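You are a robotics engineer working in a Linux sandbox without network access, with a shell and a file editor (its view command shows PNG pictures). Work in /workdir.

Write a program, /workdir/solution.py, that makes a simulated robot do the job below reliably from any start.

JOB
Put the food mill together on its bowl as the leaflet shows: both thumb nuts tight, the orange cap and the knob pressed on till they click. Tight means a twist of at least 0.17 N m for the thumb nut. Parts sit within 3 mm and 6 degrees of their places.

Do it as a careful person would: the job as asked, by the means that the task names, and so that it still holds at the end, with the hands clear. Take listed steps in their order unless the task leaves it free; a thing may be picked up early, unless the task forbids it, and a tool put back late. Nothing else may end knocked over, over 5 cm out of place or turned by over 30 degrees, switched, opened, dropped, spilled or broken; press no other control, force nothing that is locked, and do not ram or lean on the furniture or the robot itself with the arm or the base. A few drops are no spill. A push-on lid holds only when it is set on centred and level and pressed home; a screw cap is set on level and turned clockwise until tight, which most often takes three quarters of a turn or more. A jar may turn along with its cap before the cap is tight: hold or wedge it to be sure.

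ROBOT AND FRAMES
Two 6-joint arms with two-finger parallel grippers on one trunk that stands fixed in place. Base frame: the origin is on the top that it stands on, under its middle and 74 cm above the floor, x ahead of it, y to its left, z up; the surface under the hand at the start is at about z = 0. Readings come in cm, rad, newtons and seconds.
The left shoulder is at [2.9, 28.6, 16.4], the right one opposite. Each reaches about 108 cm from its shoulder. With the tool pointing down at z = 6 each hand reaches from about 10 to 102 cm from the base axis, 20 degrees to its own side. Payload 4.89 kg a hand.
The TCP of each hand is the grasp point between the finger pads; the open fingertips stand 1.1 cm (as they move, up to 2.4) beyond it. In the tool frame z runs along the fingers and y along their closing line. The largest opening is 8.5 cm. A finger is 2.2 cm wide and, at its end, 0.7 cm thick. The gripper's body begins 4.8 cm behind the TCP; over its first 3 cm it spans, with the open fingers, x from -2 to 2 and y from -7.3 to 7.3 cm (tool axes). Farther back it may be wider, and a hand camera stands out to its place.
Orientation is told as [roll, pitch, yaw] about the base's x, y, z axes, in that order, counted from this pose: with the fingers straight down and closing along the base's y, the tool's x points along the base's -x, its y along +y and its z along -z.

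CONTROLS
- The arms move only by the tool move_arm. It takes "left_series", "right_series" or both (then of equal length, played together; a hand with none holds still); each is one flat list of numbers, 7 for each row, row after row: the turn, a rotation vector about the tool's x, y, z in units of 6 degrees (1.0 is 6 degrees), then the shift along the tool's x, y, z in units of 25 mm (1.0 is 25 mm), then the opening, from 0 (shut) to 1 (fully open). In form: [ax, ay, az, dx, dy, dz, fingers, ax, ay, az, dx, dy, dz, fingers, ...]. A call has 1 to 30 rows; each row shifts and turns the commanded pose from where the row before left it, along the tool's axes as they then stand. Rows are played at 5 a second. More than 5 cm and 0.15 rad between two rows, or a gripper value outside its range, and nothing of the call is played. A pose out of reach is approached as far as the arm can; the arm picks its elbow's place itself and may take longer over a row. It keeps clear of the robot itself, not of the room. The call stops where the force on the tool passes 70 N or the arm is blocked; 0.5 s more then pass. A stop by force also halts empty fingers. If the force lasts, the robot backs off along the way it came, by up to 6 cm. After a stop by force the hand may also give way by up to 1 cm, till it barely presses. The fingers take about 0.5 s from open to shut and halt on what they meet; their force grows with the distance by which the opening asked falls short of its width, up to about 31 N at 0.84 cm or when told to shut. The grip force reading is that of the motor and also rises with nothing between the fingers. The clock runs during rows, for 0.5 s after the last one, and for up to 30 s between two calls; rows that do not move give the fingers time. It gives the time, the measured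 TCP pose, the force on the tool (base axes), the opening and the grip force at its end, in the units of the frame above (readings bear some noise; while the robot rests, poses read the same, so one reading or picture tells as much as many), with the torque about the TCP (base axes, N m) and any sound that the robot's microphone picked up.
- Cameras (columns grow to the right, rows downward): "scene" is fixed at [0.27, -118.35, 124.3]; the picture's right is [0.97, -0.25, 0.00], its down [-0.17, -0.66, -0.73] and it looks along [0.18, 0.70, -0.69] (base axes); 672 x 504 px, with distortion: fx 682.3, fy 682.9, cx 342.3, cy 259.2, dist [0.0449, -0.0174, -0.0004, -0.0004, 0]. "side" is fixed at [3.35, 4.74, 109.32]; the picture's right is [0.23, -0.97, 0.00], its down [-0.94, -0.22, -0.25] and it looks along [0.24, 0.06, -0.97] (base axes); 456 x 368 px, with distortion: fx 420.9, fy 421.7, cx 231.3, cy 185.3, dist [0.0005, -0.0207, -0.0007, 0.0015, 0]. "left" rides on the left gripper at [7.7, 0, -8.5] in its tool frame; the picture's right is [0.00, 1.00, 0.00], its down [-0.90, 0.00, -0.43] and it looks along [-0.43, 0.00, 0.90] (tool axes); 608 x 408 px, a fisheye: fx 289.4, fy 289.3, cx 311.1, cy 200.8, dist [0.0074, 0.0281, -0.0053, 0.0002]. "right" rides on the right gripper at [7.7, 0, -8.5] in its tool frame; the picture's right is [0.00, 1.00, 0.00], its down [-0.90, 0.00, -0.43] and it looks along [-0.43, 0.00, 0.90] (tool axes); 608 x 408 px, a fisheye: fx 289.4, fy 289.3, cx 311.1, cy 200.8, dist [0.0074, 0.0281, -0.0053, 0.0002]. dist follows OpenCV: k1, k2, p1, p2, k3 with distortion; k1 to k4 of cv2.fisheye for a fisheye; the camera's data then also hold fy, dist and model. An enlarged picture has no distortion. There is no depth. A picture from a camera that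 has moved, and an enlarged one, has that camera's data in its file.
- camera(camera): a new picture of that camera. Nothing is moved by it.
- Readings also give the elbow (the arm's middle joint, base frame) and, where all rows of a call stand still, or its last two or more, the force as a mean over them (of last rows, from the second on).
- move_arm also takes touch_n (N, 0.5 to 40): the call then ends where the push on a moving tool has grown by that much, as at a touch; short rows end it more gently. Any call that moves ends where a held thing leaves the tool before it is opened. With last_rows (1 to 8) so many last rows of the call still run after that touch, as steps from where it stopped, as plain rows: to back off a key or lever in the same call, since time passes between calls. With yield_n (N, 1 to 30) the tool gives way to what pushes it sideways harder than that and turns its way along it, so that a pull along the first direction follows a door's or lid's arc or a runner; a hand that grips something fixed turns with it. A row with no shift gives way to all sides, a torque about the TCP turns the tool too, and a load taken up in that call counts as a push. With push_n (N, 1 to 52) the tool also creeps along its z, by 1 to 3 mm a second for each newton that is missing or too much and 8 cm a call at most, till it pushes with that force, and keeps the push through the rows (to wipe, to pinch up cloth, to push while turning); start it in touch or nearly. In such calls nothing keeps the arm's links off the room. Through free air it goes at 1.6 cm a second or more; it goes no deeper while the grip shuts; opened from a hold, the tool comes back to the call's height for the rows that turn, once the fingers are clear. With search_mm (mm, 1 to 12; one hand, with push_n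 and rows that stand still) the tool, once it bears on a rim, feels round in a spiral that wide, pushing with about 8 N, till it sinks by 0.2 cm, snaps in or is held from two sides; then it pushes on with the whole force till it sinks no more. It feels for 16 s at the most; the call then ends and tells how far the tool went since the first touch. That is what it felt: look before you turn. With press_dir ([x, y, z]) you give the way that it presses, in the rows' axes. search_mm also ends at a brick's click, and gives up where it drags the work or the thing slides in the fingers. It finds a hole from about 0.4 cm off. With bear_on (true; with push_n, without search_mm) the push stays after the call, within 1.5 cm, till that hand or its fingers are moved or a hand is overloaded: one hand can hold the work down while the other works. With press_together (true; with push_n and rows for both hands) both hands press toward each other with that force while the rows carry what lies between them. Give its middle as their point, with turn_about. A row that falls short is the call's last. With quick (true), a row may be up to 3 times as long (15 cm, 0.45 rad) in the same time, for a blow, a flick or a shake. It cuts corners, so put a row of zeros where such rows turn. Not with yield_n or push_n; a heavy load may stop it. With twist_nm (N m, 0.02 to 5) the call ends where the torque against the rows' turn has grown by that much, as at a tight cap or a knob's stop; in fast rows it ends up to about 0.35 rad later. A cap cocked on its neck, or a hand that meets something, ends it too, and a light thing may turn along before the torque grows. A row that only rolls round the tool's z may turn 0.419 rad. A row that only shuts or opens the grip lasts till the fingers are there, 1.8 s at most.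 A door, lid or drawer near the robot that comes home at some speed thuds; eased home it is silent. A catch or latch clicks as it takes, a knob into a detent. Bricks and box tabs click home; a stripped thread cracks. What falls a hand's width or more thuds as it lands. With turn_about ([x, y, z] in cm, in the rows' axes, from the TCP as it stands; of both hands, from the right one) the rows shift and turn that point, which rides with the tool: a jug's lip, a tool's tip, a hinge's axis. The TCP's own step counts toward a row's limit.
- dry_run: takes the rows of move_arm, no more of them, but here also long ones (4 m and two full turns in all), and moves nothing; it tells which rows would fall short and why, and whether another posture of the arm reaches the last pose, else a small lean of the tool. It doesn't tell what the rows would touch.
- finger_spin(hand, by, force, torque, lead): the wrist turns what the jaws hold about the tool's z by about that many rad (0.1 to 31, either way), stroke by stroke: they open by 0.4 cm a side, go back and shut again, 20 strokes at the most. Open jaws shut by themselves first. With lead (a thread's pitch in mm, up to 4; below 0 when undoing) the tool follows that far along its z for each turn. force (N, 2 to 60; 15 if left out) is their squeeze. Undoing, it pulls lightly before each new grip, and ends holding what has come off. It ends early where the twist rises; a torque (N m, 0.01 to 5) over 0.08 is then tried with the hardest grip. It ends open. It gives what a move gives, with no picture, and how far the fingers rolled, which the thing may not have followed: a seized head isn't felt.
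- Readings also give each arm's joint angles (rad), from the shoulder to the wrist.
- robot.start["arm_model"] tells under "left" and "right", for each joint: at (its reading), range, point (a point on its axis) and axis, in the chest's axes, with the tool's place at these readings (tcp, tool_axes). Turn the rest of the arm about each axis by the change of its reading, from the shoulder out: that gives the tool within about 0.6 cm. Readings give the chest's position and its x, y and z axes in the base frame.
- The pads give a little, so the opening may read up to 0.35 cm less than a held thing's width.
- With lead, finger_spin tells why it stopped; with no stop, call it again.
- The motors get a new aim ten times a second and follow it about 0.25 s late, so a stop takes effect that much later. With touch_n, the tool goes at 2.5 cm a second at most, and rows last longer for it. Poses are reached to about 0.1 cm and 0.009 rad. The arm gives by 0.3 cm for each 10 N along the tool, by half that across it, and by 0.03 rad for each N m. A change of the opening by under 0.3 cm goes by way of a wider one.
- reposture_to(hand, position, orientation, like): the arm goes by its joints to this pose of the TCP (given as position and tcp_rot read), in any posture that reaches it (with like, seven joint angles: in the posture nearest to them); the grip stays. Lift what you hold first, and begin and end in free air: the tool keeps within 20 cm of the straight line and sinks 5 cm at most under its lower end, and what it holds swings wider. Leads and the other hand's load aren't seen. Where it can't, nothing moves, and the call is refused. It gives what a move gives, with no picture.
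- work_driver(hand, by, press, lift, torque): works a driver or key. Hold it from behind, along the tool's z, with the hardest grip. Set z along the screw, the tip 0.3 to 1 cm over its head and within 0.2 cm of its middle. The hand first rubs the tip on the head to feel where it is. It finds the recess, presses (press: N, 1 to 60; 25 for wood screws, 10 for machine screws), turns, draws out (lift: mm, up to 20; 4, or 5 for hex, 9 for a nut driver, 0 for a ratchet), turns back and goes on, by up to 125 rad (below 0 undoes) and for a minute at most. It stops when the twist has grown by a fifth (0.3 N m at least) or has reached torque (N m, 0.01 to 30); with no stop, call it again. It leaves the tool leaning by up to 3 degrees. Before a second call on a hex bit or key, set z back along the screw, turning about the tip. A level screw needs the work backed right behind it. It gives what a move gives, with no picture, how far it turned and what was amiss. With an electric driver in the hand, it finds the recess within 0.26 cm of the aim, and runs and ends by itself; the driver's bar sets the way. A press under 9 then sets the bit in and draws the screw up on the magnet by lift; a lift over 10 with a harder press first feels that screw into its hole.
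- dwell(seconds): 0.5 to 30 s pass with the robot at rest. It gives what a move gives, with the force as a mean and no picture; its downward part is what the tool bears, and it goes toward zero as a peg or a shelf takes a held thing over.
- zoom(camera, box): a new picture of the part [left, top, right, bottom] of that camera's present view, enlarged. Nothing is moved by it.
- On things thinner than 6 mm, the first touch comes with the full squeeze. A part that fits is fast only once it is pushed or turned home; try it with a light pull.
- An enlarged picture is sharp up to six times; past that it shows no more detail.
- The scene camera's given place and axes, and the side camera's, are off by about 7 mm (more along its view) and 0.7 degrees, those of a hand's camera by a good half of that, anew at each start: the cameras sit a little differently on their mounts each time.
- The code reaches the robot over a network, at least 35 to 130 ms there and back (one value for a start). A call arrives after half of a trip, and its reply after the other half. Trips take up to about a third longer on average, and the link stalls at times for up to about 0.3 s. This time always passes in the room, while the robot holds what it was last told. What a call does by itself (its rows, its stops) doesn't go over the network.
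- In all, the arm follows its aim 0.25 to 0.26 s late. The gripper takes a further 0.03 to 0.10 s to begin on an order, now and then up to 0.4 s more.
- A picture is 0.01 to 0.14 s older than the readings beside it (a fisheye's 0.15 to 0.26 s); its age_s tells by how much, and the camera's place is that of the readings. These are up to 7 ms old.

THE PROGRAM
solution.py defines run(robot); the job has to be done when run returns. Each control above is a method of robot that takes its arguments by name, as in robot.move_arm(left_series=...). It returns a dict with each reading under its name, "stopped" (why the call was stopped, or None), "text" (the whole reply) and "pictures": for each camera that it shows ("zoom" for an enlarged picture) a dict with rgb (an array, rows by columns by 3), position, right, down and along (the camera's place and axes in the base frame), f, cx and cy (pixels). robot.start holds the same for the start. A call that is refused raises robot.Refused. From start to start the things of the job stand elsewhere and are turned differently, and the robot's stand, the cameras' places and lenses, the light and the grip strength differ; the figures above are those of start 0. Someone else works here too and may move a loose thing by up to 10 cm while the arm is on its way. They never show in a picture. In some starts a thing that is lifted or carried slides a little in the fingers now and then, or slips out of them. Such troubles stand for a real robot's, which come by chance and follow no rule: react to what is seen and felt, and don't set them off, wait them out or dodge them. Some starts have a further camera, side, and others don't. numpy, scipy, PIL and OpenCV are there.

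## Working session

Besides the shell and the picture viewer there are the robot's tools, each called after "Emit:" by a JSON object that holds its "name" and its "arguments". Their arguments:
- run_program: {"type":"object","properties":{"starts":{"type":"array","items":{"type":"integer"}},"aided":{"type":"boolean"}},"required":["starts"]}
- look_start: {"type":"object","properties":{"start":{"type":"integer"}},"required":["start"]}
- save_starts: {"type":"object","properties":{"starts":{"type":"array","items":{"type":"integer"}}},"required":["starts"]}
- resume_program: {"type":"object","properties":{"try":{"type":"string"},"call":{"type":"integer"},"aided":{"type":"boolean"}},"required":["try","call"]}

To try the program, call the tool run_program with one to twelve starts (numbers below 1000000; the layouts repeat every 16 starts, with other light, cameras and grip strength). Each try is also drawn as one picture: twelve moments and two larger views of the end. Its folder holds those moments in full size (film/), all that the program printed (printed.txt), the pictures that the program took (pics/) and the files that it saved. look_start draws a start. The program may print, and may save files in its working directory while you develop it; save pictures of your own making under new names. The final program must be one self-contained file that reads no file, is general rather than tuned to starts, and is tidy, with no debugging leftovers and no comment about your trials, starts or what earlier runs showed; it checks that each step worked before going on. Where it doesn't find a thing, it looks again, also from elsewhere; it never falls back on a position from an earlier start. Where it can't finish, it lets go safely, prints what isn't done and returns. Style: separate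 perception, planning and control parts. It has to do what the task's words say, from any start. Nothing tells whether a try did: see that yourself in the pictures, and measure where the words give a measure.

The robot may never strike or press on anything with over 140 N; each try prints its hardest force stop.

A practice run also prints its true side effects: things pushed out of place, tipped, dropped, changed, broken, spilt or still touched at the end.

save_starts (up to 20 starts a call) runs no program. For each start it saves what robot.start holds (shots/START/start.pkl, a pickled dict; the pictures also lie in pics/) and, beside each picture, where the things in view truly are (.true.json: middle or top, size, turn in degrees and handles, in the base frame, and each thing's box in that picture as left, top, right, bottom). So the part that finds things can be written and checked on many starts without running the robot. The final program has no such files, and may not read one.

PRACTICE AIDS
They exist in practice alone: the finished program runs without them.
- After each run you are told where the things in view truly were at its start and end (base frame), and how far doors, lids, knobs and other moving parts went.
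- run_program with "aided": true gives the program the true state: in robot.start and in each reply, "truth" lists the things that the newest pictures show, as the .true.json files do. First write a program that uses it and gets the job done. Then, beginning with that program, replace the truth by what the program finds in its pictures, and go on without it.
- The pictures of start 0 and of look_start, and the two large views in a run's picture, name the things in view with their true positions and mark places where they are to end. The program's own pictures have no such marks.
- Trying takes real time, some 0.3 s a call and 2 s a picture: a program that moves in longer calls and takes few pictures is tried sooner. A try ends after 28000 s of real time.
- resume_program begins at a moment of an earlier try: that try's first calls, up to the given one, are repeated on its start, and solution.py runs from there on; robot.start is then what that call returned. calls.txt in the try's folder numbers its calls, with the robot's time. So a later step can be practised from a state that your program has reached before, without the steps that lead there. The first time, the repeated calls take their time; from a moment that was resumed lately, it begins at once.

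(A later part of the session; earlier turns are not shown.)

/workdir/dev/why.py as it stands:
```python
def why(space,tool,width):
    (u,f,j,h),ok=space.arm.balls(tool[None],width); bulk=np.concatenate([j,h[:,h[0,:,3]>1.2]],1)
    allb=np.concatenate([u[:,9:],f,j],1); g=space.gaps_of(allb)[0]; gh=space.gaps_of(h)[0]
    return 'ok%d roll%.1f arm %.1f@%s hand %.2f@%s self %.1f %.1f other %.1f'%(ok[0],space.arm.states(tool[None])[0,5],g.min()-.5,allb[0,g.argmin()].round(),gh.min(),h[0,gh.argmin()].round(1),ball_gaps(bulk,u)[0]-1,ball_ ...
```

```bash
cd /workdir; cat src/s5_job.py | sed -n 420,800p
```

```text
        space = bench.space(hand, things).beside(hand.other.arm.all_balls(bench.parking(hand.other), FULL_OPENING))
        if part not in self.STEADIED or not bench.mounted:
            return space, space
        return space, space.beside(self.holder.arm.all_balls(bench.hopper.pose @ self.handle_grip, HANDLE_OPENING))

    def seat_of(self, thing):
        seat = thing.host.pose @ thing.seat
        if thing.part is HOPPER:
            return upright(seat[:3, 3], self.mill_yaw)
        return upright(seat[:3, 3], yaw_of(seat if thing.part is CRANK else self.bench.hopper.pose))

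    def transfer(self, hand, thing):
        pitches = {NUT: (0,), HOPPER: PITCHES[:5]}.get(thing.part, PITCHES)
        return plan_transfer(*self.spaces(hand, thing.part), thing, self.seat_of(thing), pitches)

    def workers(self, thing):
        return [self.holder.other] if thing.part in self.STEADIED else self.bench.hands

    def grip_costs(self, thing, things=None):
        """For each hand, what speaks against its best grip on the thing."""
        return {hand: plan_grip(self.spaces(hand, HOPPER, things)[0], thing).cost for hand in self.bench.hands}

    def choose_hand(self, thing):
        """The hand that can best put the thing on, or failing that best pick it up. None if neither can."""
        costs = {hand: self.transfer(hand, thing).cost for hand in self.workers(thing)}
        if not np.isfinite(min(costs.values())):
            costs = self.grip_costs(thing)
        hand = min(costs, key=lambda hand: (costs[hand], np.linalg.norm(thing.middle - hand.arm.base)))
        return hand if np.isfinite(costs[hand]) else None

    def can_slide_to(self, goal):
        bench = self.bench
        space = self.spaces(self.holder, HOPPER, bench.standing(*bench.mill))[0]
        return can_slide(space, bench.hopper.pose, goal, self.handle_grip)

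    def choose_place_aside(self, thing):
        """Where to slide the hopper so that the thing can be gripped with room to spare, or None."""
        bench = self.bench
        best = np.inf, None
        for cost, goal in places_aside(bench.hopper.pose, thing.middle):
            if cost + 20 < best[0] and self.can_slide_to(goal):
                move = shift(*unit(thing.middle - goal[:3, 3]) * [1, 1, 0]) @ goal @ inverse(bench.hopper.pose)
                things = [*bench.standing(*bench.mill), *(replace(part, pose=move @ part.pose) for part in bench.mill)]
                best = min(best, (cost + min(self.grip_costs(thing, things).values()), goal), key=lambda entry: entry[0])
        return best[1]

    def choose_layout(self):
        """Chooses which way the mill is to face and which hand is to hold its handle."""
        bench = self.bench
        loose = [thing for thing in bench.things[2:] if thing.pose is not None]
        to_left = sum(thing.middle[1] - bench.bowl.middle[1] for thing in loose if thing.part in self.STEADIED) < 0
        best = np.inf, None
        for rank, holder in enumerate(bench.hands if to_left else bench.hands[::-1]):
            for swing in np.radians([0, 20, -20, 10, -10, 32, -32, 45, -45, 70, -70, 95, -95]):
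                cost = 35 * rank + 25 * abs(swing)
                if cost + 20 < best[0]:
                    self.holder, self.mill_yaw = holder, swing + np.pi * (holder is bench.left)
                    cost += self.layout_cost(loose, best[0] - cost)
                    best = min(best, (cost, (holder, self.mill_yaw, self.handle_grip)), key=lambda entry: entry[0])
        if best[1] is None:
            raise Trouble("there is no room for the mill on the bowl")
        self.holder, self.mill_yaw, self.handle_grip = best[1]

    def layout_cost(self, loose, limit):
        """What speaks against the layout. Counting stops at the limit."""
        bench = self.bench
        placed = Thing(HOPPER, pose=self.seat_of(bench.hopper))
        cloud = as_balls(apply(placed.pose, HOPPER.mesh.cloud[::10]), 0)
        if bench.space(self.holder, bench.standing(bench.hopper, bench.bowl)).gaps_of(cloud).min() < 0.5:
            return np.inf
        spaces = {hand: self.spaces(hand, HOPPER, [*bench.standing(bench.hopper), placed])[0] for hand in bench.hands}
        self.handle_grip, room = plan_hold(spaces[self.holder], spaces[self.holder.other], placed.pose)
        cramped = max(8 - apply(placed.pose @ self.handle_grip, -Arm.TOOL * UP)[0], 0)
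        cost = 100 * (0.6 - room) + 1000 * max(-room, 0) + 5 * cramped
        if cost < limit:
            cost += min(300, *(self.transfer(hand, bench.hopper).cost for hand in bench.hands))
        for thing in loose:
            if cost < limit and np.linalg.norm((thing.middle - placed.middle)[:2]) < 25:
                cost += min(400, *(plan_grip(spaces[hand], thing).cost for hand in bench.hands))
        return cost

    # Steps

    def build_up_to(self, last):
        """Puts on, in their order, all parts up to this one that are not in their places."""
        parts = self.bench.things[1:self.bench.things.index(last) + 1]
        while pending := [thing for thing in parts if not thing.seated]:
            self.put_on(pending[0])

    def put_on(self, thing):
        """Does for one part whatever is still to be done, and checks it."""
        bench, part = self.bench, thing.part
        if thing.pose is None and bench.mounted:
            thing.pose = self.seat_of(thing)  # not being on the bench, it may have fallen into its place
        if thing.pose is None or thing.host.pose is None:
            raise Trouble("it was not found")
        if part is HOPPER and not thing.sits():
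            self.prepare_bowl()
        if thing.sits(part.travel if part in FASTENERS else 0.3) or thing.fast and thing.raised:
            hand = self.return_to(thing)
        else:
            hand = self.bring(thing)
        if part is NUT:
            self.screw_tight(hand, thing)
        self.let_go_of_handle()
        self.make_way(hand)
        if part in (CAP, KNOB):
            self.click(hand, thing)
        self.check(hand, thing)

    def prepare_bowl(self):
        """Measures the bowl while the hands are still free, and chooses how the mill is to stand on it."""
        bench = self.bench
        if not bench.mounted:
            hand = bench.left if bench.bowl.middle[1] > 0 else bench.right
            self.make_way(hand)
            bench.locate(hand, bench.bowl)
            bench.bowl.pose = upright([*bench.bowl.middle[:2], 0])
        self.choose_layout()

    def bring(self, thing):
        """Takes the thing to its seat. The fingers stay round a nut, and let go of anything else."""
        hand, transfer = self.take(thing)
        if thing.part in self.STEADIED:
            self.hold_handle()
        self.insert(hand, self.line_up(hand, transfer.goal))
        if thing.part is NUT:
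            thing.pose, thing.fast, hand.held = hand.pose @ hand.held_at, True, None
        else:
            self.handling.release(hand)
        return hand

    def return_to(self, thing):
        """Comes back to a thing that is on its post. The fingers go round a nut."""
        bench, hand = self.bench, self.holder.other
        self.make_way(hand)
        if thing.part in FASTENERS:
            views = bench.inspect(hand, thing)
            if not thing.sits(thing.part.travel):
                raise Trouble("it has come off its post")
        if thing.part is NUT:
            self.hold_handle()
            transfer = plan_grip(bench.space(hand), thing, straight=True)
            if not np.isfinite(transfer.cost):
                raise Trouble("it cannot be gripped")
            self.handling.reach(hand, thing, transfer.grip, views)
        return hand

    def take(self, thing):
        """Picks the thing up so that it can go on the mill, first moving it to a better place if need be."""
        bench = self.bench

        def suits(frame):
            moved = replace(thing, pose=frame)
            if moved.fallen:
                return min(self.grip_costs(moved).values()) < REGRIP_COST
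            return any(np.isfinite(self.transfer(worker, moved).cost) for worker in self.workers(thing))

        for _ in range(5):
            if self.mill_home is None and (hand := self.choose_hand(thing)):
                self.make_way(hand)
                views = bench.locate(hand, thing)
                transfer = self.transfer(hand, thing) if hand in self.workers(thing) else Transfer(np.inf)
                if np.isfinite(transfer.cost):
                    self.handling.pick(hand, thing, transfer.grip, views)
                    return hand, transfer
                if self.handling.move(hand, thing, views, (thing.middle + bench.bowl.middle) / 2, suits):
                    continue
            self.dig_out(thing)
        raise Trouble("it cannot be gripped")

    def dig_out(self, thing):
        """Gets a thing out from close beside the mill, which is slid aside for that and then back again."""
        bench = self.bench

        def is_clear(frame):
            return np.linalg.norm((frame - home)[:2, 3]) > self.ELBOW_ROOM

        home = bench.hopper.pose if self.mill_home is None else self.mill_home
        if self.mill_home is None and (not bench.hopper.seated or thing.raised or is_clear(thing.pose)):
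            raise Trouble("it cannot be gripped")
        if not is_clear(thing.pose):
            if (goal := self.choose_place_aside(thing)) is not None:
                self.mill_home = home
                self.slide_mill(goal)
            costs = self.grip_costs(thing)
            hand = min(costs, key=costs.get)
            self.make_way(hand)
            if not self.handling.move(hand, thing, bench.locate(hand, thing), bench.parking(hand)[:3, 3], is_clear):
                raise Trouble("it is too close to the mill to be gripped")
        way_back = steps_between(bench.hopper.pose, home, 1.0, 0.1)
        if (goal := next(filter(self.can_slide_to, way_back[::-1]), None)) is not None:
            self.slide_mill(goal)
        self.mill_home = None

    def slide_mill(self, goal):
        """Slides the mill over the bench by its handle, until the hopper has this pose."""
        bench, hand = self.bench, self.holder
        self.make_way(hand)
        self.hold_handle()
        grip = inverse(bench.hopper.pose) @ hand.pose
        hand.play([frame @ grip for frame in steps_between(bench.hopper.pose, goal, 0.4, 0.03)], touch_n=20)
        bench.move_mill(hand.pose @ inverse(grip))
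        self.let_go_of_handle()
        self.check(hand, bench.hopper)

    def hold_handle(self):
        """Steadies the mill by its handle, which also tells exactly which way it faces."""
        hand, bench = self.holder, self.bench
        near = bench.hopper.pose @ self.handle_grip @ shift(z=-HANDLE_STAND_OFF)
        if bench.space(hand).gaps(np.array([near, near @ shift(z=HANDLE_STAND_OFF)]), HANDLE_OPENING).min() < 0.3:
            bench.park(hand.other)
        bench.go(hand, near, HANDLE_OPENING)
        if not bench.glance(hand, (0, -6, 6)):
            raise Trouble("the mill is not where it was")
        self.holding = hand
        tool = bench.hopper.pose @ self.handle_grip
        if hand.line(tool @ shift(z=-1), touch_n=5) or hand.line(tool, touch_n=5):
            raise Trouble("the fingers met something on the way to the handle")
        hand.set_opening(0)
        if abs(hand.width - HANDLE_WIDTH) > 0.45:
            raise Trouble("the fingers did not close on the handle")
        bench.move_mill(upright(bench.hopper.pose[:3, 3], yaw_of(hand.pose @ inverse(self.handle_grip))))

    def let_go_of_handle(self):
        if self.holding:
            self.holding, hand = None, self.holding
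            hand.set_opening(HANDLE_OPENING)
            hand.line(hand.pose @ shift(z=-HANDLE_STAND_OFF))

    def line_up(self, hand, goal):
        """Brings the held thing over its seat. Returns its goal as seen from there."""
        bench, thing = self.bench, hand.held
        guide = thing.guide
        spin = turn(z=yaw_of(goal) - yaw_of(self.seat_of(thing)))

        def hover():
            bench.go(hand, shift(z=thing.part.travel + HOVER) @ self.seat_of(thing) @ spin @ inverse(hand.held_at))
            if not self.handling.watch_load(hand):
                raise Trouble("it cannot be made out in the fingers")

        hover()
        if guide is bench.bowl:
            if not bench.bowl_is_there(hand):
                raise Trouble("the bowl is no longer where it was")
        elif not bench.glance(hand, (0, 0, 6), may_turn=not self.holding) and not self.holding:
            bench.inspect(hand)
            hover()
        if guide not in (bench.bowl, bench.hopper):
            view = hand.look(apply(guide.pose, thing.post), 3.0, pause=0)
            spread = [0.15, 0.15, 1e-3, 1e-3, 1e-3, 1e-3]
            frame, shares = fit_pose(guide.part, guide.pose, [view], spread, 0.25, bench.standing(guide))
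            if shares[0] > bench.GOOD_SHARE:
                guide.pose = frame
        goal = self.seat_of(thing) @ spin
        goal[:2, 3] = apply(guide.pose, thing.post)[:2]
        if bench.space(hand).gaps(goal @ inverse(hand.held_at), hand.width)[0] < -0.1:
            raise Trouble("it has slid too far in the fingers")
        return goal

    def insert(self, hand, goal):
        """Lowers the held thing to its seat. Where it catches, it is lifted and tried a little to the side."""
        thing = hand.held
        stages = [(goal, 0.0, self.PROBES)]
        if thing.part is BRIDGE:
            on_studs = pose(self.seat_of(thing)[:3, 3], goal[:3, :3])
            stages = [(goal, 1.6, self.PROBES), (on_studs, 0.0, self.STUD_PROBES)]
        height = thing.part.travel + 0.4
        for aim, until, probes in stages:
            for x, y, yaw in probes:
                hand.creep_to(shift(x, y, height) @ aim @ turn(z=yaw) @ inverse(hand.held_at), hand.held_at[:3, 3])
                touched = hand.feel_down(height - until + (0 if until else 0.5))
                height = (hand.pose @ hand.held_at)[2, 3] - goal[2, 3]
                through = height < max(0.45, 0 if touched else until + 0.3)
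                if self.thread_takes(hand) if thing.part is NUT else through:
                    break
                height += 0.35
            else:
                raise Trouble("it does not go down to its seat")

    @staticmethod
    def thread_takes(hand):
        """Gives the held nut a first turn, and tries it with a light pull."""
        start = hand.pose
        room = Arm.ROLL_LIMIT - hand.arm.states(start[None])[0, 5]
        hand.press(3, [start @ turn(z=angle) for angle in np.linspace(0, min(2.0, room), 11)[1:]])
        if hand.line(shift(z=0.4) @ hand.pose, stride=0.1, touch_n=3):
            return True
        hand.line(shift(z=0.5) @ start)
        return False

    def screw_tight(self, hand, nut):
        """Spins the nut down until the wrist feels enough twist, and then gives it a little more."""
        if not any(hand.spin(31, self.SNUG) for _ in range(4)):
            raise Trouble("it does not get tight")
        hand.spin(1.0, self.TIGHT)
        nut.pose = self.seat_of(nut)
        hand.line(hand.pose @ shift(z=-stand_off(NUT)))

    def listen(self, thing):
        """Takes in what was heard while working on the thing. A push on the knob can lever the cap off."""
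        while self.bench.sounds:
            if self.bench.sounds.pop(0) == "snap":
                thing.fast = True
            else:
                self.bench.cap.fast = self.bench.cap.seated = False

    def click(self, hand, thing):
        """Makes the cap or the knob click, unless it already has."""
        self.listen(thing)
        for _ in range(2):
            if not thing.fast:
                self.press_on(hand, thing)
                self.listen(thing)
        if not thing.fast:
            raise Trouble("it does not click")

    def press_on(self, hand, thing):
        """Presses the cap or the knob with the shut fingertips, harder and harder, until something is heard."""
        bench = self.bench
        top = apply(thing.pose, (0, 0, thing.part.mesh.high[2]))
        tools = np.array([upright(top, yaw) @ turn(y=pitch) @ FINGERS_DOWN @ shift(z=-fingertip(0))
                          for pitch in np.radians([0, 15, -15, 30, -30]) for yaw in np.radians(range(0, 360, 15))])
        gaps = bench.space(hand, bench.standing(thing)).gaps(tools, 0)
        outward = thing.host.pose[:3, 0] * [1, 1, 0]
        costs = np.abs(hand.arm.states(tools)[:, 5]) + 20 * np.maximum(1 - gaps, 0) + 40 * (1 + tools[:, 2, 2])
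        tool = tools[np.argmin(costs)]
        bench.go(hand, shift(z=1.5) @ tool, opening=0.0)
        hand.creep_to(shift(z=0.5) @ tool)
        hand.feel_down(1.2, touch=2, stride=0.1)
        steps = [(force, 0.0) for force in (4, 8, 12, 16)] if thing.part is CAP else [(2.5, 0.08)] * 6 + [(4, 0.0)]
        for force, slide in steps:
            if bench.sounds:
                break
            hand.press(force, [shift(*slide * outward) @ hand.pose] * 4)
        hand.line(shift(z=2.5) @ hand.pose, stride=0.6)

    def check(self, hand, *things):
        """Makes sure from two sides that the things sit in their places."""
        self.bench.inspect(hand, *things)
        for thing in things:
            thing.seated = thing.sits(0.5 if thing.part in (CAP, KNOB) else 0.3)
        for thing in things:
            if not thing.seated:
                raise Trouble(f"the {thing.part.name} does not sit in its place")
            if thing.part is HOPPER:
                thing.pose = upright((thing.host.pose @ thing.seat)[:3, 3], yaw_of(thing.pose))

    def check_all(self):
        """Looks once more at what holds the mill together, after mending what an earlier look found amiss."""
        bench = self.bench
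        self.build_up_to(bench.knob)
        self.make_way(self.holder.other)
        self.check(self.holder.other, *(thing for thing in bench.things if thing.part in FASTENERS))
        self.listen(bench.knob)
        if not bench.cap.fast:
            raise Trouble("the cap has come off")


def run(robot):
    job = Job(robot)
    try:
        job.run()
    except Trouble as trouble:
        print(f"Stopped: {trouble}.")
    for _ in range(3):
        try:
            job.free_hands()
            break
        except Trouble as trouble:
            print(f"While letting go: {trouble}.")
    undone = [thing.part.name for thing in job.bench.things[1:] if not thing.seated]
    print(f"Not done: {', '.join(undone)}." if undone else "The mill is assembled.")
```

```bash
cd /workdir; cat src/s3_plan.py | sed -n 250,516p
```

```text
    def clear(margin, states):
        away = state_distance(states[:, None], ends)
        needed = np.minimum((end_gaps - 0.2 + 0.1 * margin * away).min(1), margin)
        return space.gaps(space.arm.tools(states), width, load) >= needed

    near_ends = np.unique([end * [1, 1, 1, lean, lean, 1] + [-back, 0, up, 0, 0, 0] for end in ends for lean in (1, 0)
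                           for back in (0, 7, 15, 24) for up in (0, 3, 7, 12, 19)], axis=0)
    for margin, exploring in ((1.8, False), (1.2, False), (1.2, True), (0.5, False), (0.5, True)):
        test = partial(clear, margin)
        corners = shortest_way(ends, explore(ends, test) if exploring else near_ends, test)
        if corners is not None:
            return corners
    raise Trouble("there is no clear way for the arm")


SLANTS = -np.radians([5, 20, 35, 50, 62])


def plan_viewpoint(space, start, point, size, tilt, width, load, avoid):
    """A tool pose near `start` that shows what is round the point, from another side than the eyes to avoid."""
    for distance in (16 + size, 21 + size, 27 + size):
        off_axis = turn(x=0.15) @ shift(z=distance)
        tools = np.array([shift(*point) @ turn(z=azimuth) @ turn(x=np.pi + slant) @ inverse(CAMERA_MOUNT @ off_axis)
                          for slant in SLANTS for azimuth in np.radians(np.arange(0, 360, 15))])
        gaps = space.gaps(tools, width, load)
        if gaps.max() > 0.5:
            break
    else:
        raise Trouble("there is no room to look from")
    sights = unit((tools @ CAMERA_MOUNT)[:, :3, 3] - point)
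    costs = state_distance(space.arm.states(start[None]), space.arm.states(tools))
    costs += 60 * np.abs(np.arccos(sights[:, 2]) - tilt)
    for eye in avoid:
        costs += 300 * np.maximum(0.6 - np.arccos(np.clip(sights @ unit(eye - point), -1, 1)), 0)
    line = point + np.linspace(size + 1.5, distance - 2, 12)[:, None, None] * sights
    hindrance = space.gaps_of(as_balls(line, 0)).min(0)
    costs += 40 * np.maximum(1.4 - hindrance, 0) + 10 * (space.AMPLE - gaps)
    return tools[np.argmin(np.where(gaps >= min(gaps.max(), 1.5), space.varied(costs), np.inf))]


FINGER_PLAY = 1.7
LIFT = 3.0
SAG = 2.0  # how far a carried thing may slide down unseen
HOVER = SAG + 1.4
REGRIP_COST = 200
PITCHES = (0, 15, -15, 30, -30, 45, -45)  # degrees between the fingers and the part's axis
FALLEN_PITCHES = (45, -45, 60, -60, 90, -90, 115, -115)


def grip_sites(part, anywhere):
    """Frames on the part where the fingers can close along y. Those for putting it on come first."""
    if part is HOPPER:
        along_wall = shift(0, 6.46, part.grip_height) @ turn(x=-0.24)
        return [turn(z=way * angle) @ along_wall @ turn(z=flip)
                for angle in np.radians([5, 25, 45, 62, 118, 135, 152]) for way in (1, -1) for flip in (0, np.pi)]
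    if part is CRANK_BY_ITS_ENDS:
        return [inverse(rest) @ upright((*apply(rest, (2.3, 0, part.grip_height))[:2], 0.97), way * np.pi / 2)
                for rest in part.other_rests for way in (1, -1)]
    all_round = [turn(z=yaw) for yaw in np.radians(range(0, 360, 15))]
    across = all_round[::12]
    sites = [shift(z=part.grip_height) @ side for side in (across if part in (BRIDGE, CRANK) else all_round)]
    if anywhere and part is BRIDGE:
        sites += [shift(x, 0, part.grip_height) @ side for x in (-7.5, -4, 4, 7.5) for side in across]
    if anywhere and part is CRANK:
        sites += [shift(CRANK_ARM, 0, 2.3) @ side for side in all_round]
    if anywhere and part in (NUT, CAP):
        sites += [shift(z=0.55) @ turn(y=np.pi) @ side for side in all_round]
    return sites


def grips_on(part, pitches, anywhere=False):
    """Tool poses in the part's frame, by site and by style of grip, and what speaks against each."""
    styles = list(itertools.product(pitches, enumerate(part.grip_depths)))
    sites = np.array(grip_sites(part, anywhere))
    offsets = [turn(y=np.radians(pitch)) @ FINGERS_DOWN @ shift(z=depth - fingertip(part.width))
               for pitch, (_, depth) in styles]
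    style_costs = np.array([15 * rank + abs(pitch) / 2 for pitch, (rank, _) in styles])
    spare = np.arange(len(sites)) >= len(grip_sites(part, False))
    return sites[:, None] @ offsets, style_costs + 40 * spare[:, None]


def width_at(part, grip):
    """How thick the part is between the pads at this grip."""
    x, y, z = apply(inverse(grip), part.mesh.cloud).T
    between_pads = (np.abs(x) < 1.1) & (np.abs(y) < (part.width + FINGER_PLAY) / 2) & (z < fingertip(part.width))
    return np.ptp(y[between_pads])


def stand_off(part):
    """How far the open hand backs away from a grip to be clear of the part."""
    return part.mesh.high[2] - part.grip_height + part.grip_depths[0] + 2.5


def grip_costs(space, tools, part, lift):
    """What speaks against gripping or letting go at each tool pose; infinite where it is blocked."""
    shape, tools = tools.shape[:-2], tools.reshape(-1, 4, 4)
    opening = part.width + FINGER_PLAY
    backed = tools @ shift(z=-stand_off(part))
    gaps = np.where(tools[:, 2, 2] < -0.3, np.inf, 0)
    for moved in (tools, backed, shift(z=lift) @ tools, (tools + backed) / 2, shift(z=lift / 2) @ tools):
        free = gaps > 0.12
        if free.any():
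            gaps[free] = np.minimum(gaps[free], space.gaps(moved[free], opening))
    free = gaps > 0.12
    costs = np.full(len(tools), np.inf)
    if free.any():
        body = space.gaps(backed[free], opening)
        roll = np.abs(space.arm.states(tools[free])[:, 5])
        costs[free] = 40 * np.maximum(0.35 - gaps[free], 0) + 8 * np.maximum(2 - body, 0) + 3 * roll
    return space.varied(costs).reshape(shape)


def taking_costs(space, thing, grips):
    """The same for taking the thing by these grips, where the closing fingers must not catch anything else."""
    tools, part = thing.pose @ grips, thing.form
    costs = grip_costs(space, tools, part, LIFT)
    free = np.isfinite(costs)
    if free.any():
        around = space.without(thing)
        gaps = np.min([around.gaps_of(carried(shift(z=up) @ tools[free], hand_balls(part.width + play))).min(1)
                       for play, up in ((FINGER_PLAY, 0), (0, 0), (0, LIFT / 2), (0, LIFT))], 0)
        costs[free] += np.where(gaps > 0.05, 80 * np.maximum(0.35 - gaps, 0), np.inf)
    return costs


@dataclass
class Transfer:
    """A way to bring a thing to a goal."""

    cost: float
    grip: np.ndarray = None  # the tool's pose in the thing's frame
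    goal: np.ndarray = None


def bench_gap(tools, part):
    """How far the hand would be above a bare bench when it lets go of the part at these poses."""
    balls = hand_balls(part.width + FINGER_PLAY)
    heights = tools[..., 2, :3] @ balls[:, :3].T + tools[..., 2, 3:] - balls[:, 3]
    return np.where(tools[..., 2, 2] < -0.45, heights.min(-1), -0.5)


def side_rests(part, grip):
    """The ways in which the part can be laid on its side with the fingers level."""
    if part is CRANK_BY_ITS_ENDS:
        return part.other_rests[:2]
    closing = np.arctan2(grip[0, 1], grip[1, 1])
    return [rest @ turn(z=closing + half) for rest in part.other_rests[:1] if part.period < 1 for half in (0, np.pi)]


def regrips(part, grip):
    """How often the part has to be gripped again before it can be stood up."""
    if bench_gap(grip, part) > 0.1:
        return 0
    return 1 if any(bench_gap(rest @ grip, part) > 0.1 for rest in side_rests(part, grip)) else 2


def plan_grip(space, thing, straight=False):
    """The best grip on the thing where it is, if need be aslant or with the edges of the pads.

    One that has fallen is gripped aslant, so that it can be stood up.
    """
    part = thing.form
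    pitches = (0,) if straight else FALLEN_PITCHES if thing.fallen and part is thing.part else PITCHES
    centred, style_costs = grips_on(part, pitches, anywhere=True)
    best = Transfer(np.inf)
    for aside in (0,) if straight or part is HOPPER else (0, 0.5, -0.5):
        grips = centred @ shift(x=aside)
        costs = taking_costs(space, thing, grips) + style_costs + 30 * abs(aside)
        free = np.isfinite(costs)
        costs[free] += [REGRIP_COST * regrips(part, grip) for grip in grips[free]]
        if costs.min() < best.cost:
            best = Transfer(costs.min(), grips.reshape(-1, 4, 4)[costs.argmin()])
        if best.cost < 45 + 2 * space.variety:
            break
    return best


def plan_transfer(here, there, thing, goal, pitches):
    """The best grip that suits both the thing's place in one space and the goal in the other."""
    part = thing.part
    grips, style_costs = grips_on(part, pitches)
    taking = taking_costs(here, thing, grips) + style_costs
    useful = np.isfinite(taking).any(0)
    if not useful.any():
        return Transfer(np.inf)
    grips, taking = grips[:, useful], taking[:, useful]
    costs = taking[:, None] + grip_costs(there, goal @ grips, part, part.travel + HOVER)
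    if part.period > np.pi:
        costs[~np.eye(len(grips), dtype=bool)] = np.inf
    first, second, style = np.unravel_index(costs.argmin(), costs.shape)
    grip = grips[first, style]
    reach = np.linalg.norm(thing.middle - here.arm.base)
    return Transfer(costs.min() + reach / 4, grip, goal @ grips[second, style] @ inverse(grip))


def plan_rests(space, taken, grip, near):
    """Poses on the bench or in a tray that a held thing can be let go in, the roomy and near ones first.

    It is stood up if the grip allows. If not, it is laid on its side, or else put as it was when it was taken.
    """
    part = taken.form
    as_taken = shift(*-taken.pose[:2, 3], -taken.triangles[..., 2].min()) @ taken.pose
    rest = next((rest for rest in (np.eye(4), *side_rests(part, grip)) if bench_gap(rest @ grip, part) > -0.2), as_taken)
    rest = shift(z=max(0.25 - bench_gap(rest @ grip, part), 0)) @ rest
    ways = np.array([turn(z=yaw) @ rest for yaw in np.radians(range(0, 360, 30))])
    spots = np.array(list(itertools.product(np.arange(12, 50, 2.0), np.arange(-50, 56, 2.0), [0.0])))
    outlines = np.array([apply(way, part.mesh.landmarks[:16]) for way in ways])
    in_the_way = []
    for thing in space.things:
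        cloud = thing.part.mesh.cloud
        if thing.part in TRAYS:
            spots[(np.abs(apply(inverse(thing.pose), spots)) < thing.part.mesh.high)[:, :2].all(1), 2] = TRAY_FLOOR
            cloud = cloud[cloud[:, 2] > TRAY_FLOOR + 0.1]
        in_the_way.append(apply(thing.pose, cloud[::2])[:, :2])
    room = cKDTree(np.concatenate(in_the_way)).query((spots[:, None, None] + outlines)[..., :2])[0].min(-1)
    room[space.gaps_of(as_balls(spots + 12 * UP, 9)) < 0] = 0
    tried = []
    for index in np.argsort(np.linalg.norm(spots - near, axis=1) + 6 * np.maximum(6 - room.max(1), 0)):
        if room[index].max() > 1.2 and all(np.linalg.norm(spots[index] - spot) > 3 for spot in tried):
            tried.append(spots[index])
            goals = (shift(*spots[index]) @ ways)[room[index] > 1.2]
            costs = grip_costs(space, goals @ grip, part, LIFT)
            yield from (goals[best] for best in np.argsort(costs)[:3] if np.isfinite(costs[best]))


HANDLE_WIDTH, HANDLE_OPENING, HANDLE_STAND_OFF = 2.2, 5.0, 5.0
HANDLE_GRIPS = np.array([shift(*HANDLE) @ turn(z=way * np.pi / 2) @ turn(y=-way * pitch) @ FINGERS_DOWN
                         @ shift(z=1.4 - fingertip(HANDLE_WIDTH))
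                         for pitch in np.radians([45, 30, 60]) for way in (1, -1)])
SPIN_ROLLS = np.linspace(-1.1, 2.8, 11)  # where the last joint passes while it spins a nut


def plan_hold(holder_space, worker_space, hopper):
    """The grip on the hopper's handle that leaves the other hand most room for nuts and crank, and that room."""
    tools = hopper @ HANDLE_GRIPS
    own = np.min([holder_space.gaps(tools @ shift(z=-back), HANDLE_OPENING) for back in (0, HANDLE_STAND_OFF)], 0)
    over_nuts = apply(hopper, [(x, 0, z) for x in (STUD, -STUD) for z in (10.3, 13.0)])
    states = [[*point, 0, 0, roll] for point in over_nuts for roll in SPIN_ROLLS]
    spinning = worker_space.arm.tools(np.array(states))
    over_shaft = worker_space.arm.tools(np.array([[*apply(hopper, (0, 0, z)), 0, 0, 0] for z in (12, 16)]))
    working = np.concatenate([spinning, over_shaft])
    rooms = np.full(len(tools), -np.inf)
    for index in np.flatnonzero(own > 0.3):
        space = worker_space.beside(holder_space.arm.all_balls(tools[index], HANDLE_OPENING))
        rooms[index] = min(space.gaps(working, 3.6).min(), 0.5) + 0.1 * min(own[index], 1)
    best = np.argmax(np.round(rooms, 2))
    return HANDLE_GRIPS[best], rooms[best]


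def can_slide(space, start, goal, grip):
    """Whether the mill can be slid by its handle between these poses of the hopper. The space is without the mill."""
    frames = np.array([start, *steps_between(start, goal, 1.0, 0.1)])
    bowl = [ring(radius, z - start[2, 3]) for radius, z in ((5.2, 0.7), (5.7, 2.2), (6.1, 3.6))]
    gaps = space.gaps_of(carried(frames, as_balls(np.concatenate([*bowl, HOPPER.mesh.cloud[::10]]), 0))).min(1)
    needed = np.minimum(gaps[0] - 0.15 + 0.3 * np.linalg.norm(frames[:, :3, 3] - start[:3, 3], axis=1), 0.6)
    tools = np.concatenate([frames @ grip, [goal @ grip @ shift(z=-HANDLE_STAND_OFF)]])
    return (gaps >= needed).all() and space.gaps(tools, HANDLE_OPENING).min() > 0.3


def places_aside(hopper, point):
    """Poses of the hopper further from the point, with what speaks against each, the nearest first."""
    away = unit((hopper[:3, 3] - point) * [1, 1, 0])
    places = [(8 * reach + 40 * abs(angle), shift(*offset) @ hopper @ turn(z=angle))
              for reach in (2, 5, 8, 11, 14) for offset in ring(reach, 0, sides=16) if offset @ away > 0.2 * reach
              for angle in (0, 0.5, -0.5, 1, -1)]
    return sorted(places, key=lambda place: place[0])
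```

```bash
cd /workdir; cat dev/plant.py; cat dev/t.sh; cat dev/ctx.py; ls runs/036_start56 runs/036_start56/pics | head -20
```

```text
# ---- practice harness: puts parts where the mill will hem them in ----
_prepare=Job.prepare_bowl
def _plant(j):
    if j.__dict__.get('planted'): return
    _prepare(j); j.planted=True; b=j.bench; r=np.random.default_rng(int(abs(b.bowl.middle[0])*1000))
    placed=Thing(HOPPER,pose=j.seat_of(b.hopper)); small=[b.things[k] for k in r.permutation([4,6,7,8,9,10])[:3]]
    for th in small:
        costs=j.grip_costs(th); hand=min(costs,key=costs.get); j.make_way(hand); views=b.locate(hand,th)
        tr=plan_grip(b.space(hand),th)
        if not np.isfinite(tr.cost): continue
        j.handling.pick(hand,th,tr.grip,views); grip=inverse(hand.held_at); space=b.space(hand); goal=None
        for k in range(400):
            a=r.uniform(0,6.28); p=b.bowl.pose[:3,3]+r.uniform(7.5,11)*np.array([np.cos(a),np.sin(a),0]); g=upright(p,r.uniform(0,6.28))
            if space.tree.query(apply(g,th.part.mesh.cloud[::4]))[0].min()<.9 or not np.isfinite(grip_costs(space,(g@grip)[None],th.part,LIFT)[0]): continue
            goal=g
            if not np.isfinite(min(j.grip_costs(replace(th,pose=g),[*b.standing(b.hopper),placed]).values())): break
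        if goal is None: j.handling.set_down(hand,hand.pose[:3,3]); continue
        b.go(hand,shift(z=LIFT)@goal@grip); hand.feel_down(LIFT+.3); j.handling.release(hand); say('PLANT',th.part.name,k,show(th.pose))
Job.prepare_bowl=_plant
# usage: t.sh run start from to [width]
awk -v a=$3 -v b=$4 '/^#/{n=substr($1,2)+0; if(n>=a&&n<=b)print}' /workdir/runs/$(printf %03d $1)_start$2/trace.txt | grep -v "sight(\|[0-9] > \|free_hands\|PRINT" | sed -E 's/ t[0-9]+ / /; s/lean\(/l(/g; s/ -> None//; s/(pick|insert)\(.*yaw [-0-9.]+(,\.)?\)/\1/; s/line_up\(.*\) -> /line_up /; s/ (dyaw|tilt|sc) ?/ \1/g; s/feel_down/fd/' | cut -c1-${5:-150}
exec(open('/workdir/dev/lib.py').read()); exec(open('/workdir/dev/why.py').read())
import re as _re, os
class Ctx:
    """State of a logged run, from its trace and truth."""
    def __init__(s,run,start):
        s.d=glob.glob('/workdir/runs/%03d_start%d'%(run,start))[0]; s.log=loadlog(s.d); s.trace=open(s.d+'/trace.txt').read(); s.start=start
        s.rb=Replay(s.log); s.job=Job(s.rb); s.b=b=s.job.bench
        for side,v in _re.findall(r'calibrate\((\w+),\.\) -> None (d\[.*?\] r\[.*?\])',s.trace):
            x=list(map(float,_re.findall(r'-?\d+\.\d+',v))); getattr(b,side).optics.mount=CAMERA_MOUNT@shift(*x[:3])@turn(*np.radians(x[3:]))
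        s.zooms=[i for i,(n,k,r) in enumerate(s.log) if n=='zoom']
        ov=[s.view(i) for i in s.zooms[:10]]
        for h in b.hands: h.optics.balance([v for v in ov if v.optics is h.optics])
        b.room.measure(ov); b.room.clutter=0; b.room.right=-46
    def at(s,i):
        r=next(r for n,k,r in s.log[i::-1] if 'time' in r)
        for h in s.b.hands: h.read(r); h.opening=h.width
        return r
    def view(s,i):
        s.at(i); n,k,r=s.log[i]; s.rb.reply=r; return getattr(s.b,k['camera']).look((30,0,0),5,pause=0)
    def views(s,a,b): return [s.view(i) for i in s.zooms if a<=i<=b]
    def truth(s,i):
        tr={}
        for n,k,r in s.log[:i+1]:
            for name in {t['name'] for t in r.get('truth') or []}: 
                new=[t for t in r['truth'] if t['name']==name]
                if name=='thumb nut' and len(new)==1 and len(tr.get(name,[]))==2:
                    old=tr[name]; new.append(max(old,key=lambda t:np.linalg.norm(np.subtract(t['centre'],new[0]['centre']))))
                tr[name]=new
        return tr
    def place(s,i):
        tr=s.truth(i); s.at(i)
        for t in s.b.things+s.b.trays:
            ps=[tpose(x) for n,xs in tr.items() if NAMES.get(n) is t.part for x in xs]
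            t.pose=ps[-1 if t is s.b.things[7] else 0] if ps else None
        s.b.hopper.seated=s.b.hopper.pose[2,3]>4
    def lines(s,pat): return [(int(l.split()[0][1:]),l) for l in s.trace.splitlines() if l.startswith('#') and _re.search(pat,l)]
def save(ims,name,cols=4,size=400):
    ims=[cv2.resize(np.ascontiguousarray(im),(size,size),interpolation=cv2.INTER_AREA) for im in ims]; ims+=[ims[0]*0]*(-len(ims)%cols)
    cv2.imwrite('/workdir/v/'+name+'.png',np.vstack([np.hstack(ims[i:i+cols]) for i in range(0,len(ims),cols)]))
runs/036_start56:
calls.txt
film
film.png
log.pkl
pics
printed.txt
solution.py
trace.txt

runs/036_start56/pics:
000_left.json
000_left.png
000_right.json
000_right.png
000_scene.json
000_scene.png
000_side.json
000_side.png
008_zoom.json
```

```bash
cd /workdir; grep PLANT runs/036_start{56,60,61,62}/trace.txt | cut -c1-160; echo 56; bash dev/t.sh 36 56 340 550 170 | tail -42; echo 60; bash dev/t.sh 36 60 580 640 170
```

```text
runs/036_start56/trace.txt:#85 t188 PLANT thumb nut 399 [28.01 4.00 0.00] lean(-0.2 -0.2) yaw 111.4
runs/036_start56/trace.txt:#105 t241 PLANT thumb nut 162 [37.19 14.42 -0.04] lean(-0.3 -0.3) yaw -23.9
runs/036_start56/trace.txt:#127 t306 PLANT sleeve 399 [27.95 24.05 0.03] lean(-0.3 -0.4) yaw -78.5
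runs/036_start60/trace.txt:#85 t172 PLANT orange cap 75 [27.72 12.21 -0.00] lean(0.0 0.0) yaw -5.6
runs/036_start60/trace.txt:#105 t208 PLANT crank 399 [37.09 6.06 -0.01] lean(0.3 -0.1) yaw -57.7
runs/036_start60/trace.txt:#126 t246 PLANT knob 66 [30.78 10.54 0.02] lean(-0.3 -0.2) yaw -67.7
runs/036_start61/trace.txt:#83 t153 PLANT sleeve 212 [16.62 -1.13 -0.01] lean(0.0 0.1) yaw 127.5
runs/036_start61/trace.txt:#105 t209 PLANT thumb nut 399 [24.78 -0.66 -0.09] lean(-0.3 -0.1) yaw -91.4
runs/036_start61/trace.txt:#126 t260 PLANT thumb nut 331 [10.26 12.96 2.02] lean(0.3 0.1) yaw -46.7
runs/036_start62/trace.txt:#84 t174 PLANT crank 399 [38.54 3.00 -0.05] lean(0.2 0.2) yaw -90.6
runs/036_start62/trace.txt:#106 t242 PLANT thumb nut 331 [29.09 4.27 -0.08] lean(0.1 0.0) yaw 82.1
runs/036_start62/trace.txt:#126 t299 PLANT orange cap 399 [22.41 -2.23 2.89] lean(-0.1 -0.3) yaw -31.5
56
#416 locate(left,thumb nut) -> . thumb nut [37.20 14.43 -0.03] l(0.0 0.0) yaw 5.0 err[0.00 0.03 -0.03] dyaw8.0 tilt0.0 sc0.58
#427 watch_load(left) -> True w2.36 held [37.28 14.46 2.98] l(-0.2 -0.1) yaw 5.0 err[-0.02 -0.04 -0.02] dyaw8.0 tilt0.0
#427 pick w2.36 held [37.28 14.46 2.98] l(-0.2 -0.1) yaw 5.0 err[-0.02 -0.04 -0.02] dyaw8.0 tilt0.0
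#430 fd(3.30) -> True z3.01 F[0.1 0.  0.3] [34.04 38.03 0.30] l(0.0 0.0) yaw -89.8 
#432 set_down(left,.,.) 
#436 refit(hopper,.,0.05) -> ([21.64 20.14 5.20] l(0.0 0.0) yaw -1.6 0.71) hopper was [21.64 20.07 5.20] l(0.0 0.0) yaw -1.1 err[-0.03 -0.09 -0.04] dyaw0.9 tilt0.0
#436 glance(right,(0 -6 6)) -> True hopper [21.64 20.14 5.20] l(0.0 0.0) yaw -1.6 err[-0.06 -0.01 -0.04] dyaw0.4 tilt0.0 sc0.69
#439 hold_handle() w2.21 F[ 0.7  0.4 -0.4] hopper [21.64 20.14 5.20] l(0.0 0.0) yaw -1.8 err[-0.06 -0.01 -0.04] dyaw0.2 tilt0.0 sc0.69
#448 inspect(right,hopper) -> . hopper [28.49 13.73 5.16] l(0.6 0.4) yaw 0.5 err[-0.04 -0.10 -0.05] dyaw0.5 tilt0.0 sc0.65
#448 check(right,hopper) d[0.000 0.000 0.000] r[0.00 0.00 0.52]
#448 slide_mill([28.61 13.81 5.20] l(0.0 0.0) yaw -0.3) hopper [28.49 13.73 5.20] l(0.0 0.0) yaw 0.5 err[-0.08 -0.13 -0.04] dyaw0.5 tilt0.0 sc0.65
#448 dig_out(thumb nut) 
#452 follow_trays(left,thumb nut)  87.0 err[-0.23 0.07 0.05] dyaw0.0 tilt0.0 |  -90.2 err[-0.19 0.03 -0.10] dyaw-0.2 tilt0.0
#455 locate(left,thumb nut) -> . thumb nut [34.05 37.99 0.36] l(0.0 0.0) yaw -88.5 err[0.05 -0.01 -0.04] dyaw8.5 tilt0.0 sc0.64
#465 watch_load(left) -> True w2.40 held [34.13 37.86 3.29] l(-0.4 -0.1) yaw -89.4 err[0.03 -0.05 -0.11] dyaw8.6 tilt1.0
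#465 pick w2.40 held [34.13 37.86 3.29] l(-0.4 -0.1) yaw -89.4 err[0.03 -0.05 -0.11] dyaw8.6 tilt1.0
#468 refit(hopper,.,0.05) -> ([28.47 13.80 5.20] l(0.0 0.0) yaw 0.5 0.73) hopper was [28.49 13.73 5.20] l(0.0 0.0) yaw 0.5 err[-0.08 -0.13 -0.04] dyaw0.5 tilt0.0
#468 glance(right,(0 -6 6)) -> True hopper [28.47 13.80 5.20] l(0.0 0.0) yaw 0.5 err[-0.10 -0.06 -0.04] dyaw0.5 tilt0.0 sc0.65
#471 hold_handle() w2.21 F[-0.4 -0.5  0.4] hopper [28.47 13.80 5.20] l(0.0 0.0) yaw 0.6 err[0.00 -0.06 -0.04] dyaw0.6 tilt0.0 sc0.65
#474 watch_load(left) -> True w2.37 held [36.24 13.99 17.03] l(0.0 -0.1) yaw -89.5 err[0.04 -0.02 -0.07] dyaw8.5 tilt1.0
#476 refit(hopper,.,0.00) -> ([28.42 13.76 5.20] l(-0.0 -0.0) yaw 0.6 0.69) hopper was [28.47 13.80 5.20] l(0.0 0.0) yaw 0.6 err[0.00 -0.06 -0.04] dyaw0.6 tilt0.0
#476 glance(left,(0 0 6)) -> True hopper [28.42 13.76 5.20] l(0.0 0.0) yaw 0.6 err[-0.05 -0.10 -0.04] dyaw0.6 tilt0.0 sc0.65
#476 line_up [36.11 13.83 12.80] l(0.0 0.0) yaw -89.5 w2.37 held [36.24 13.99 17.03] l(0.0 -0.1) yaw -89.5 err[0.04 -0.02 -0.07] dyaw8.5 tilt1.0
#480 fd(1.70) -> True z16.07 F[-1.5  0.6 -0.2] [36.20 13.82 13.34] l(0.0 -0.2) yaw -89.4 
#481 press(3,.) z16.03 F[-3.  -1.3  1.7] 
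#482 thread_takes(left) -> True 
#482 insert w2.37 held [36.21 13.79 13.30] l(0.2 0.1) yaw 156.1 err[0.01 -0.01 -0.10] dyaw9.1 tilt0.0
#483 spin(31,0.20) -> False z15.91 19.897
#484 spin(31,0.20) -> True z15.73 15.778
#485 spin(1.00,0.30) -> False z15.73 0.995
#497 inspect(left,thumb nut) -> . hopper [28.47 13.84 5.20] l(0.0 0.0) yaw 0.6 err[0.00 -0.02 -0.04] dyaw0.6 tilt0.0 sc0.72 | thumb nut [36.18 13.85 12.72] l(-0.0 0.6) ya
#497 check(left,thumb nut) d[0.015 -0.067 -0.075] r[-0.62 -0.01 6.72]
#497 put_on(thumb nut) 
#501 follow_trays(right,thumb nut)  87.0 err[-0.23 0.07 0.05] dyaw0.0 tilt0.0 |  -90.2 err[-0.19 0.03 -0.10] dyaw-0.2 tilt0.0
#504 locate(right,thumb nut) -> . thumb nut [27.98 4.07 -0.03] l(0.0 0.0) yaw -9.5 err[-0.02 0.07 -0.03] dyaw7.5 tilt0.0 sc0.69
#508 ! pick the thumb nut is no longer where it was
#508 ! put_on(thumb nut) the thumb nut is no longer where it was
#533 take_stock(.) room 69.0 77.5 -46.0
#539 inspect(left) -> . hopper [28.45 13.78 5.20] l(0.0 0.0) yaw 0.4 err[-0.02 -0.08 -0.04] dyaw0.4 tilt0.0 sc0.65
#544 follow_trays(right,thumb nut)  87.0 err[-0.23 -0.07 0.00] dyaw-0.0 tilt0.0 |  -90.3 err[-0.18 0.04 -0.11] dyaw-0.3 tilt0.0
#548 ! locate(right,thumb nut) the thumb nut is no longer where it was
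#548 ! put_on(thumb nut) the thumb nut is no longer where it was
60
#580 press(4,.) z18.35 F[0.3 0.6 2.6] 
#581 press(8,.) z18.35 F[-1.3  0.7  7.7] 
#582 HEARD snap
#582 press(12,.) z18.23 F[-1.   0.6 13.7] snap
#583 press_on(left,orange cap) 
#591 follow_crank(.) crank [37.84 16.97 12.83] l(1.3 -3.5) yaw -40.0 err[-0.07 0.11 0.02] dyaw1.0 tilt2.0 sc0.67
#591 inspect(left,orange cap) -> . orange cap [37.83 16.92 14.25] l(0.7 -1.2) yaw -9.7 err[0.04 0.00 -0.05] dyaw0.0 tilt0.0 sc0.80 | hopper [37.78 16.85 5.20] l(0.0 0.0) 
#591 check(left,orange cap) d[-0.055 -0.004 -0.001] r[-1.92 -1.50 30.38]
#591 put_on(orange cap) 
#594 follow_trays(left,knob)  89.6 err[-0.09 0.15 0.02] dyaw0.6 tilt0.0 |  -88.7 err[-0.00 0.03 -0.07] dyaw0.3 tilt0.0
#597 ! locate(left,knob) the knob is no longer where it was
#597 ! put_on(knob) the knob is no longer where it was
#623 take_stock(.) room 74.0 78.0 -46.0
#629 follow_crank(.) crank [37.85 17.00 12.83] l(1.3 -3.5) yaw -40.0 err[-0.06 0.14 0.02] dyaw1.0 tilt2.0 sc0.67
#629 inspect(left) -> . hopper [37.79 16.87 5.20] l(0.0 0.0) yaw -39.8 err[-0.02 0.02 -0.04] dyaw0.2 tilt0.0 sc0.72
#633 follow_trays(left,knob)  89.5 err[-0.12 0.09 0.02] dyaw0.5 tilt0.0 |  -88.9 err[0.03 -0.04 -0.10] dyaw0.1 tilt0.0
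#636 ! locate(left,knob) the knob is no longer where it was
#636 ! put_on(knob) the knob is no longer where it was
```

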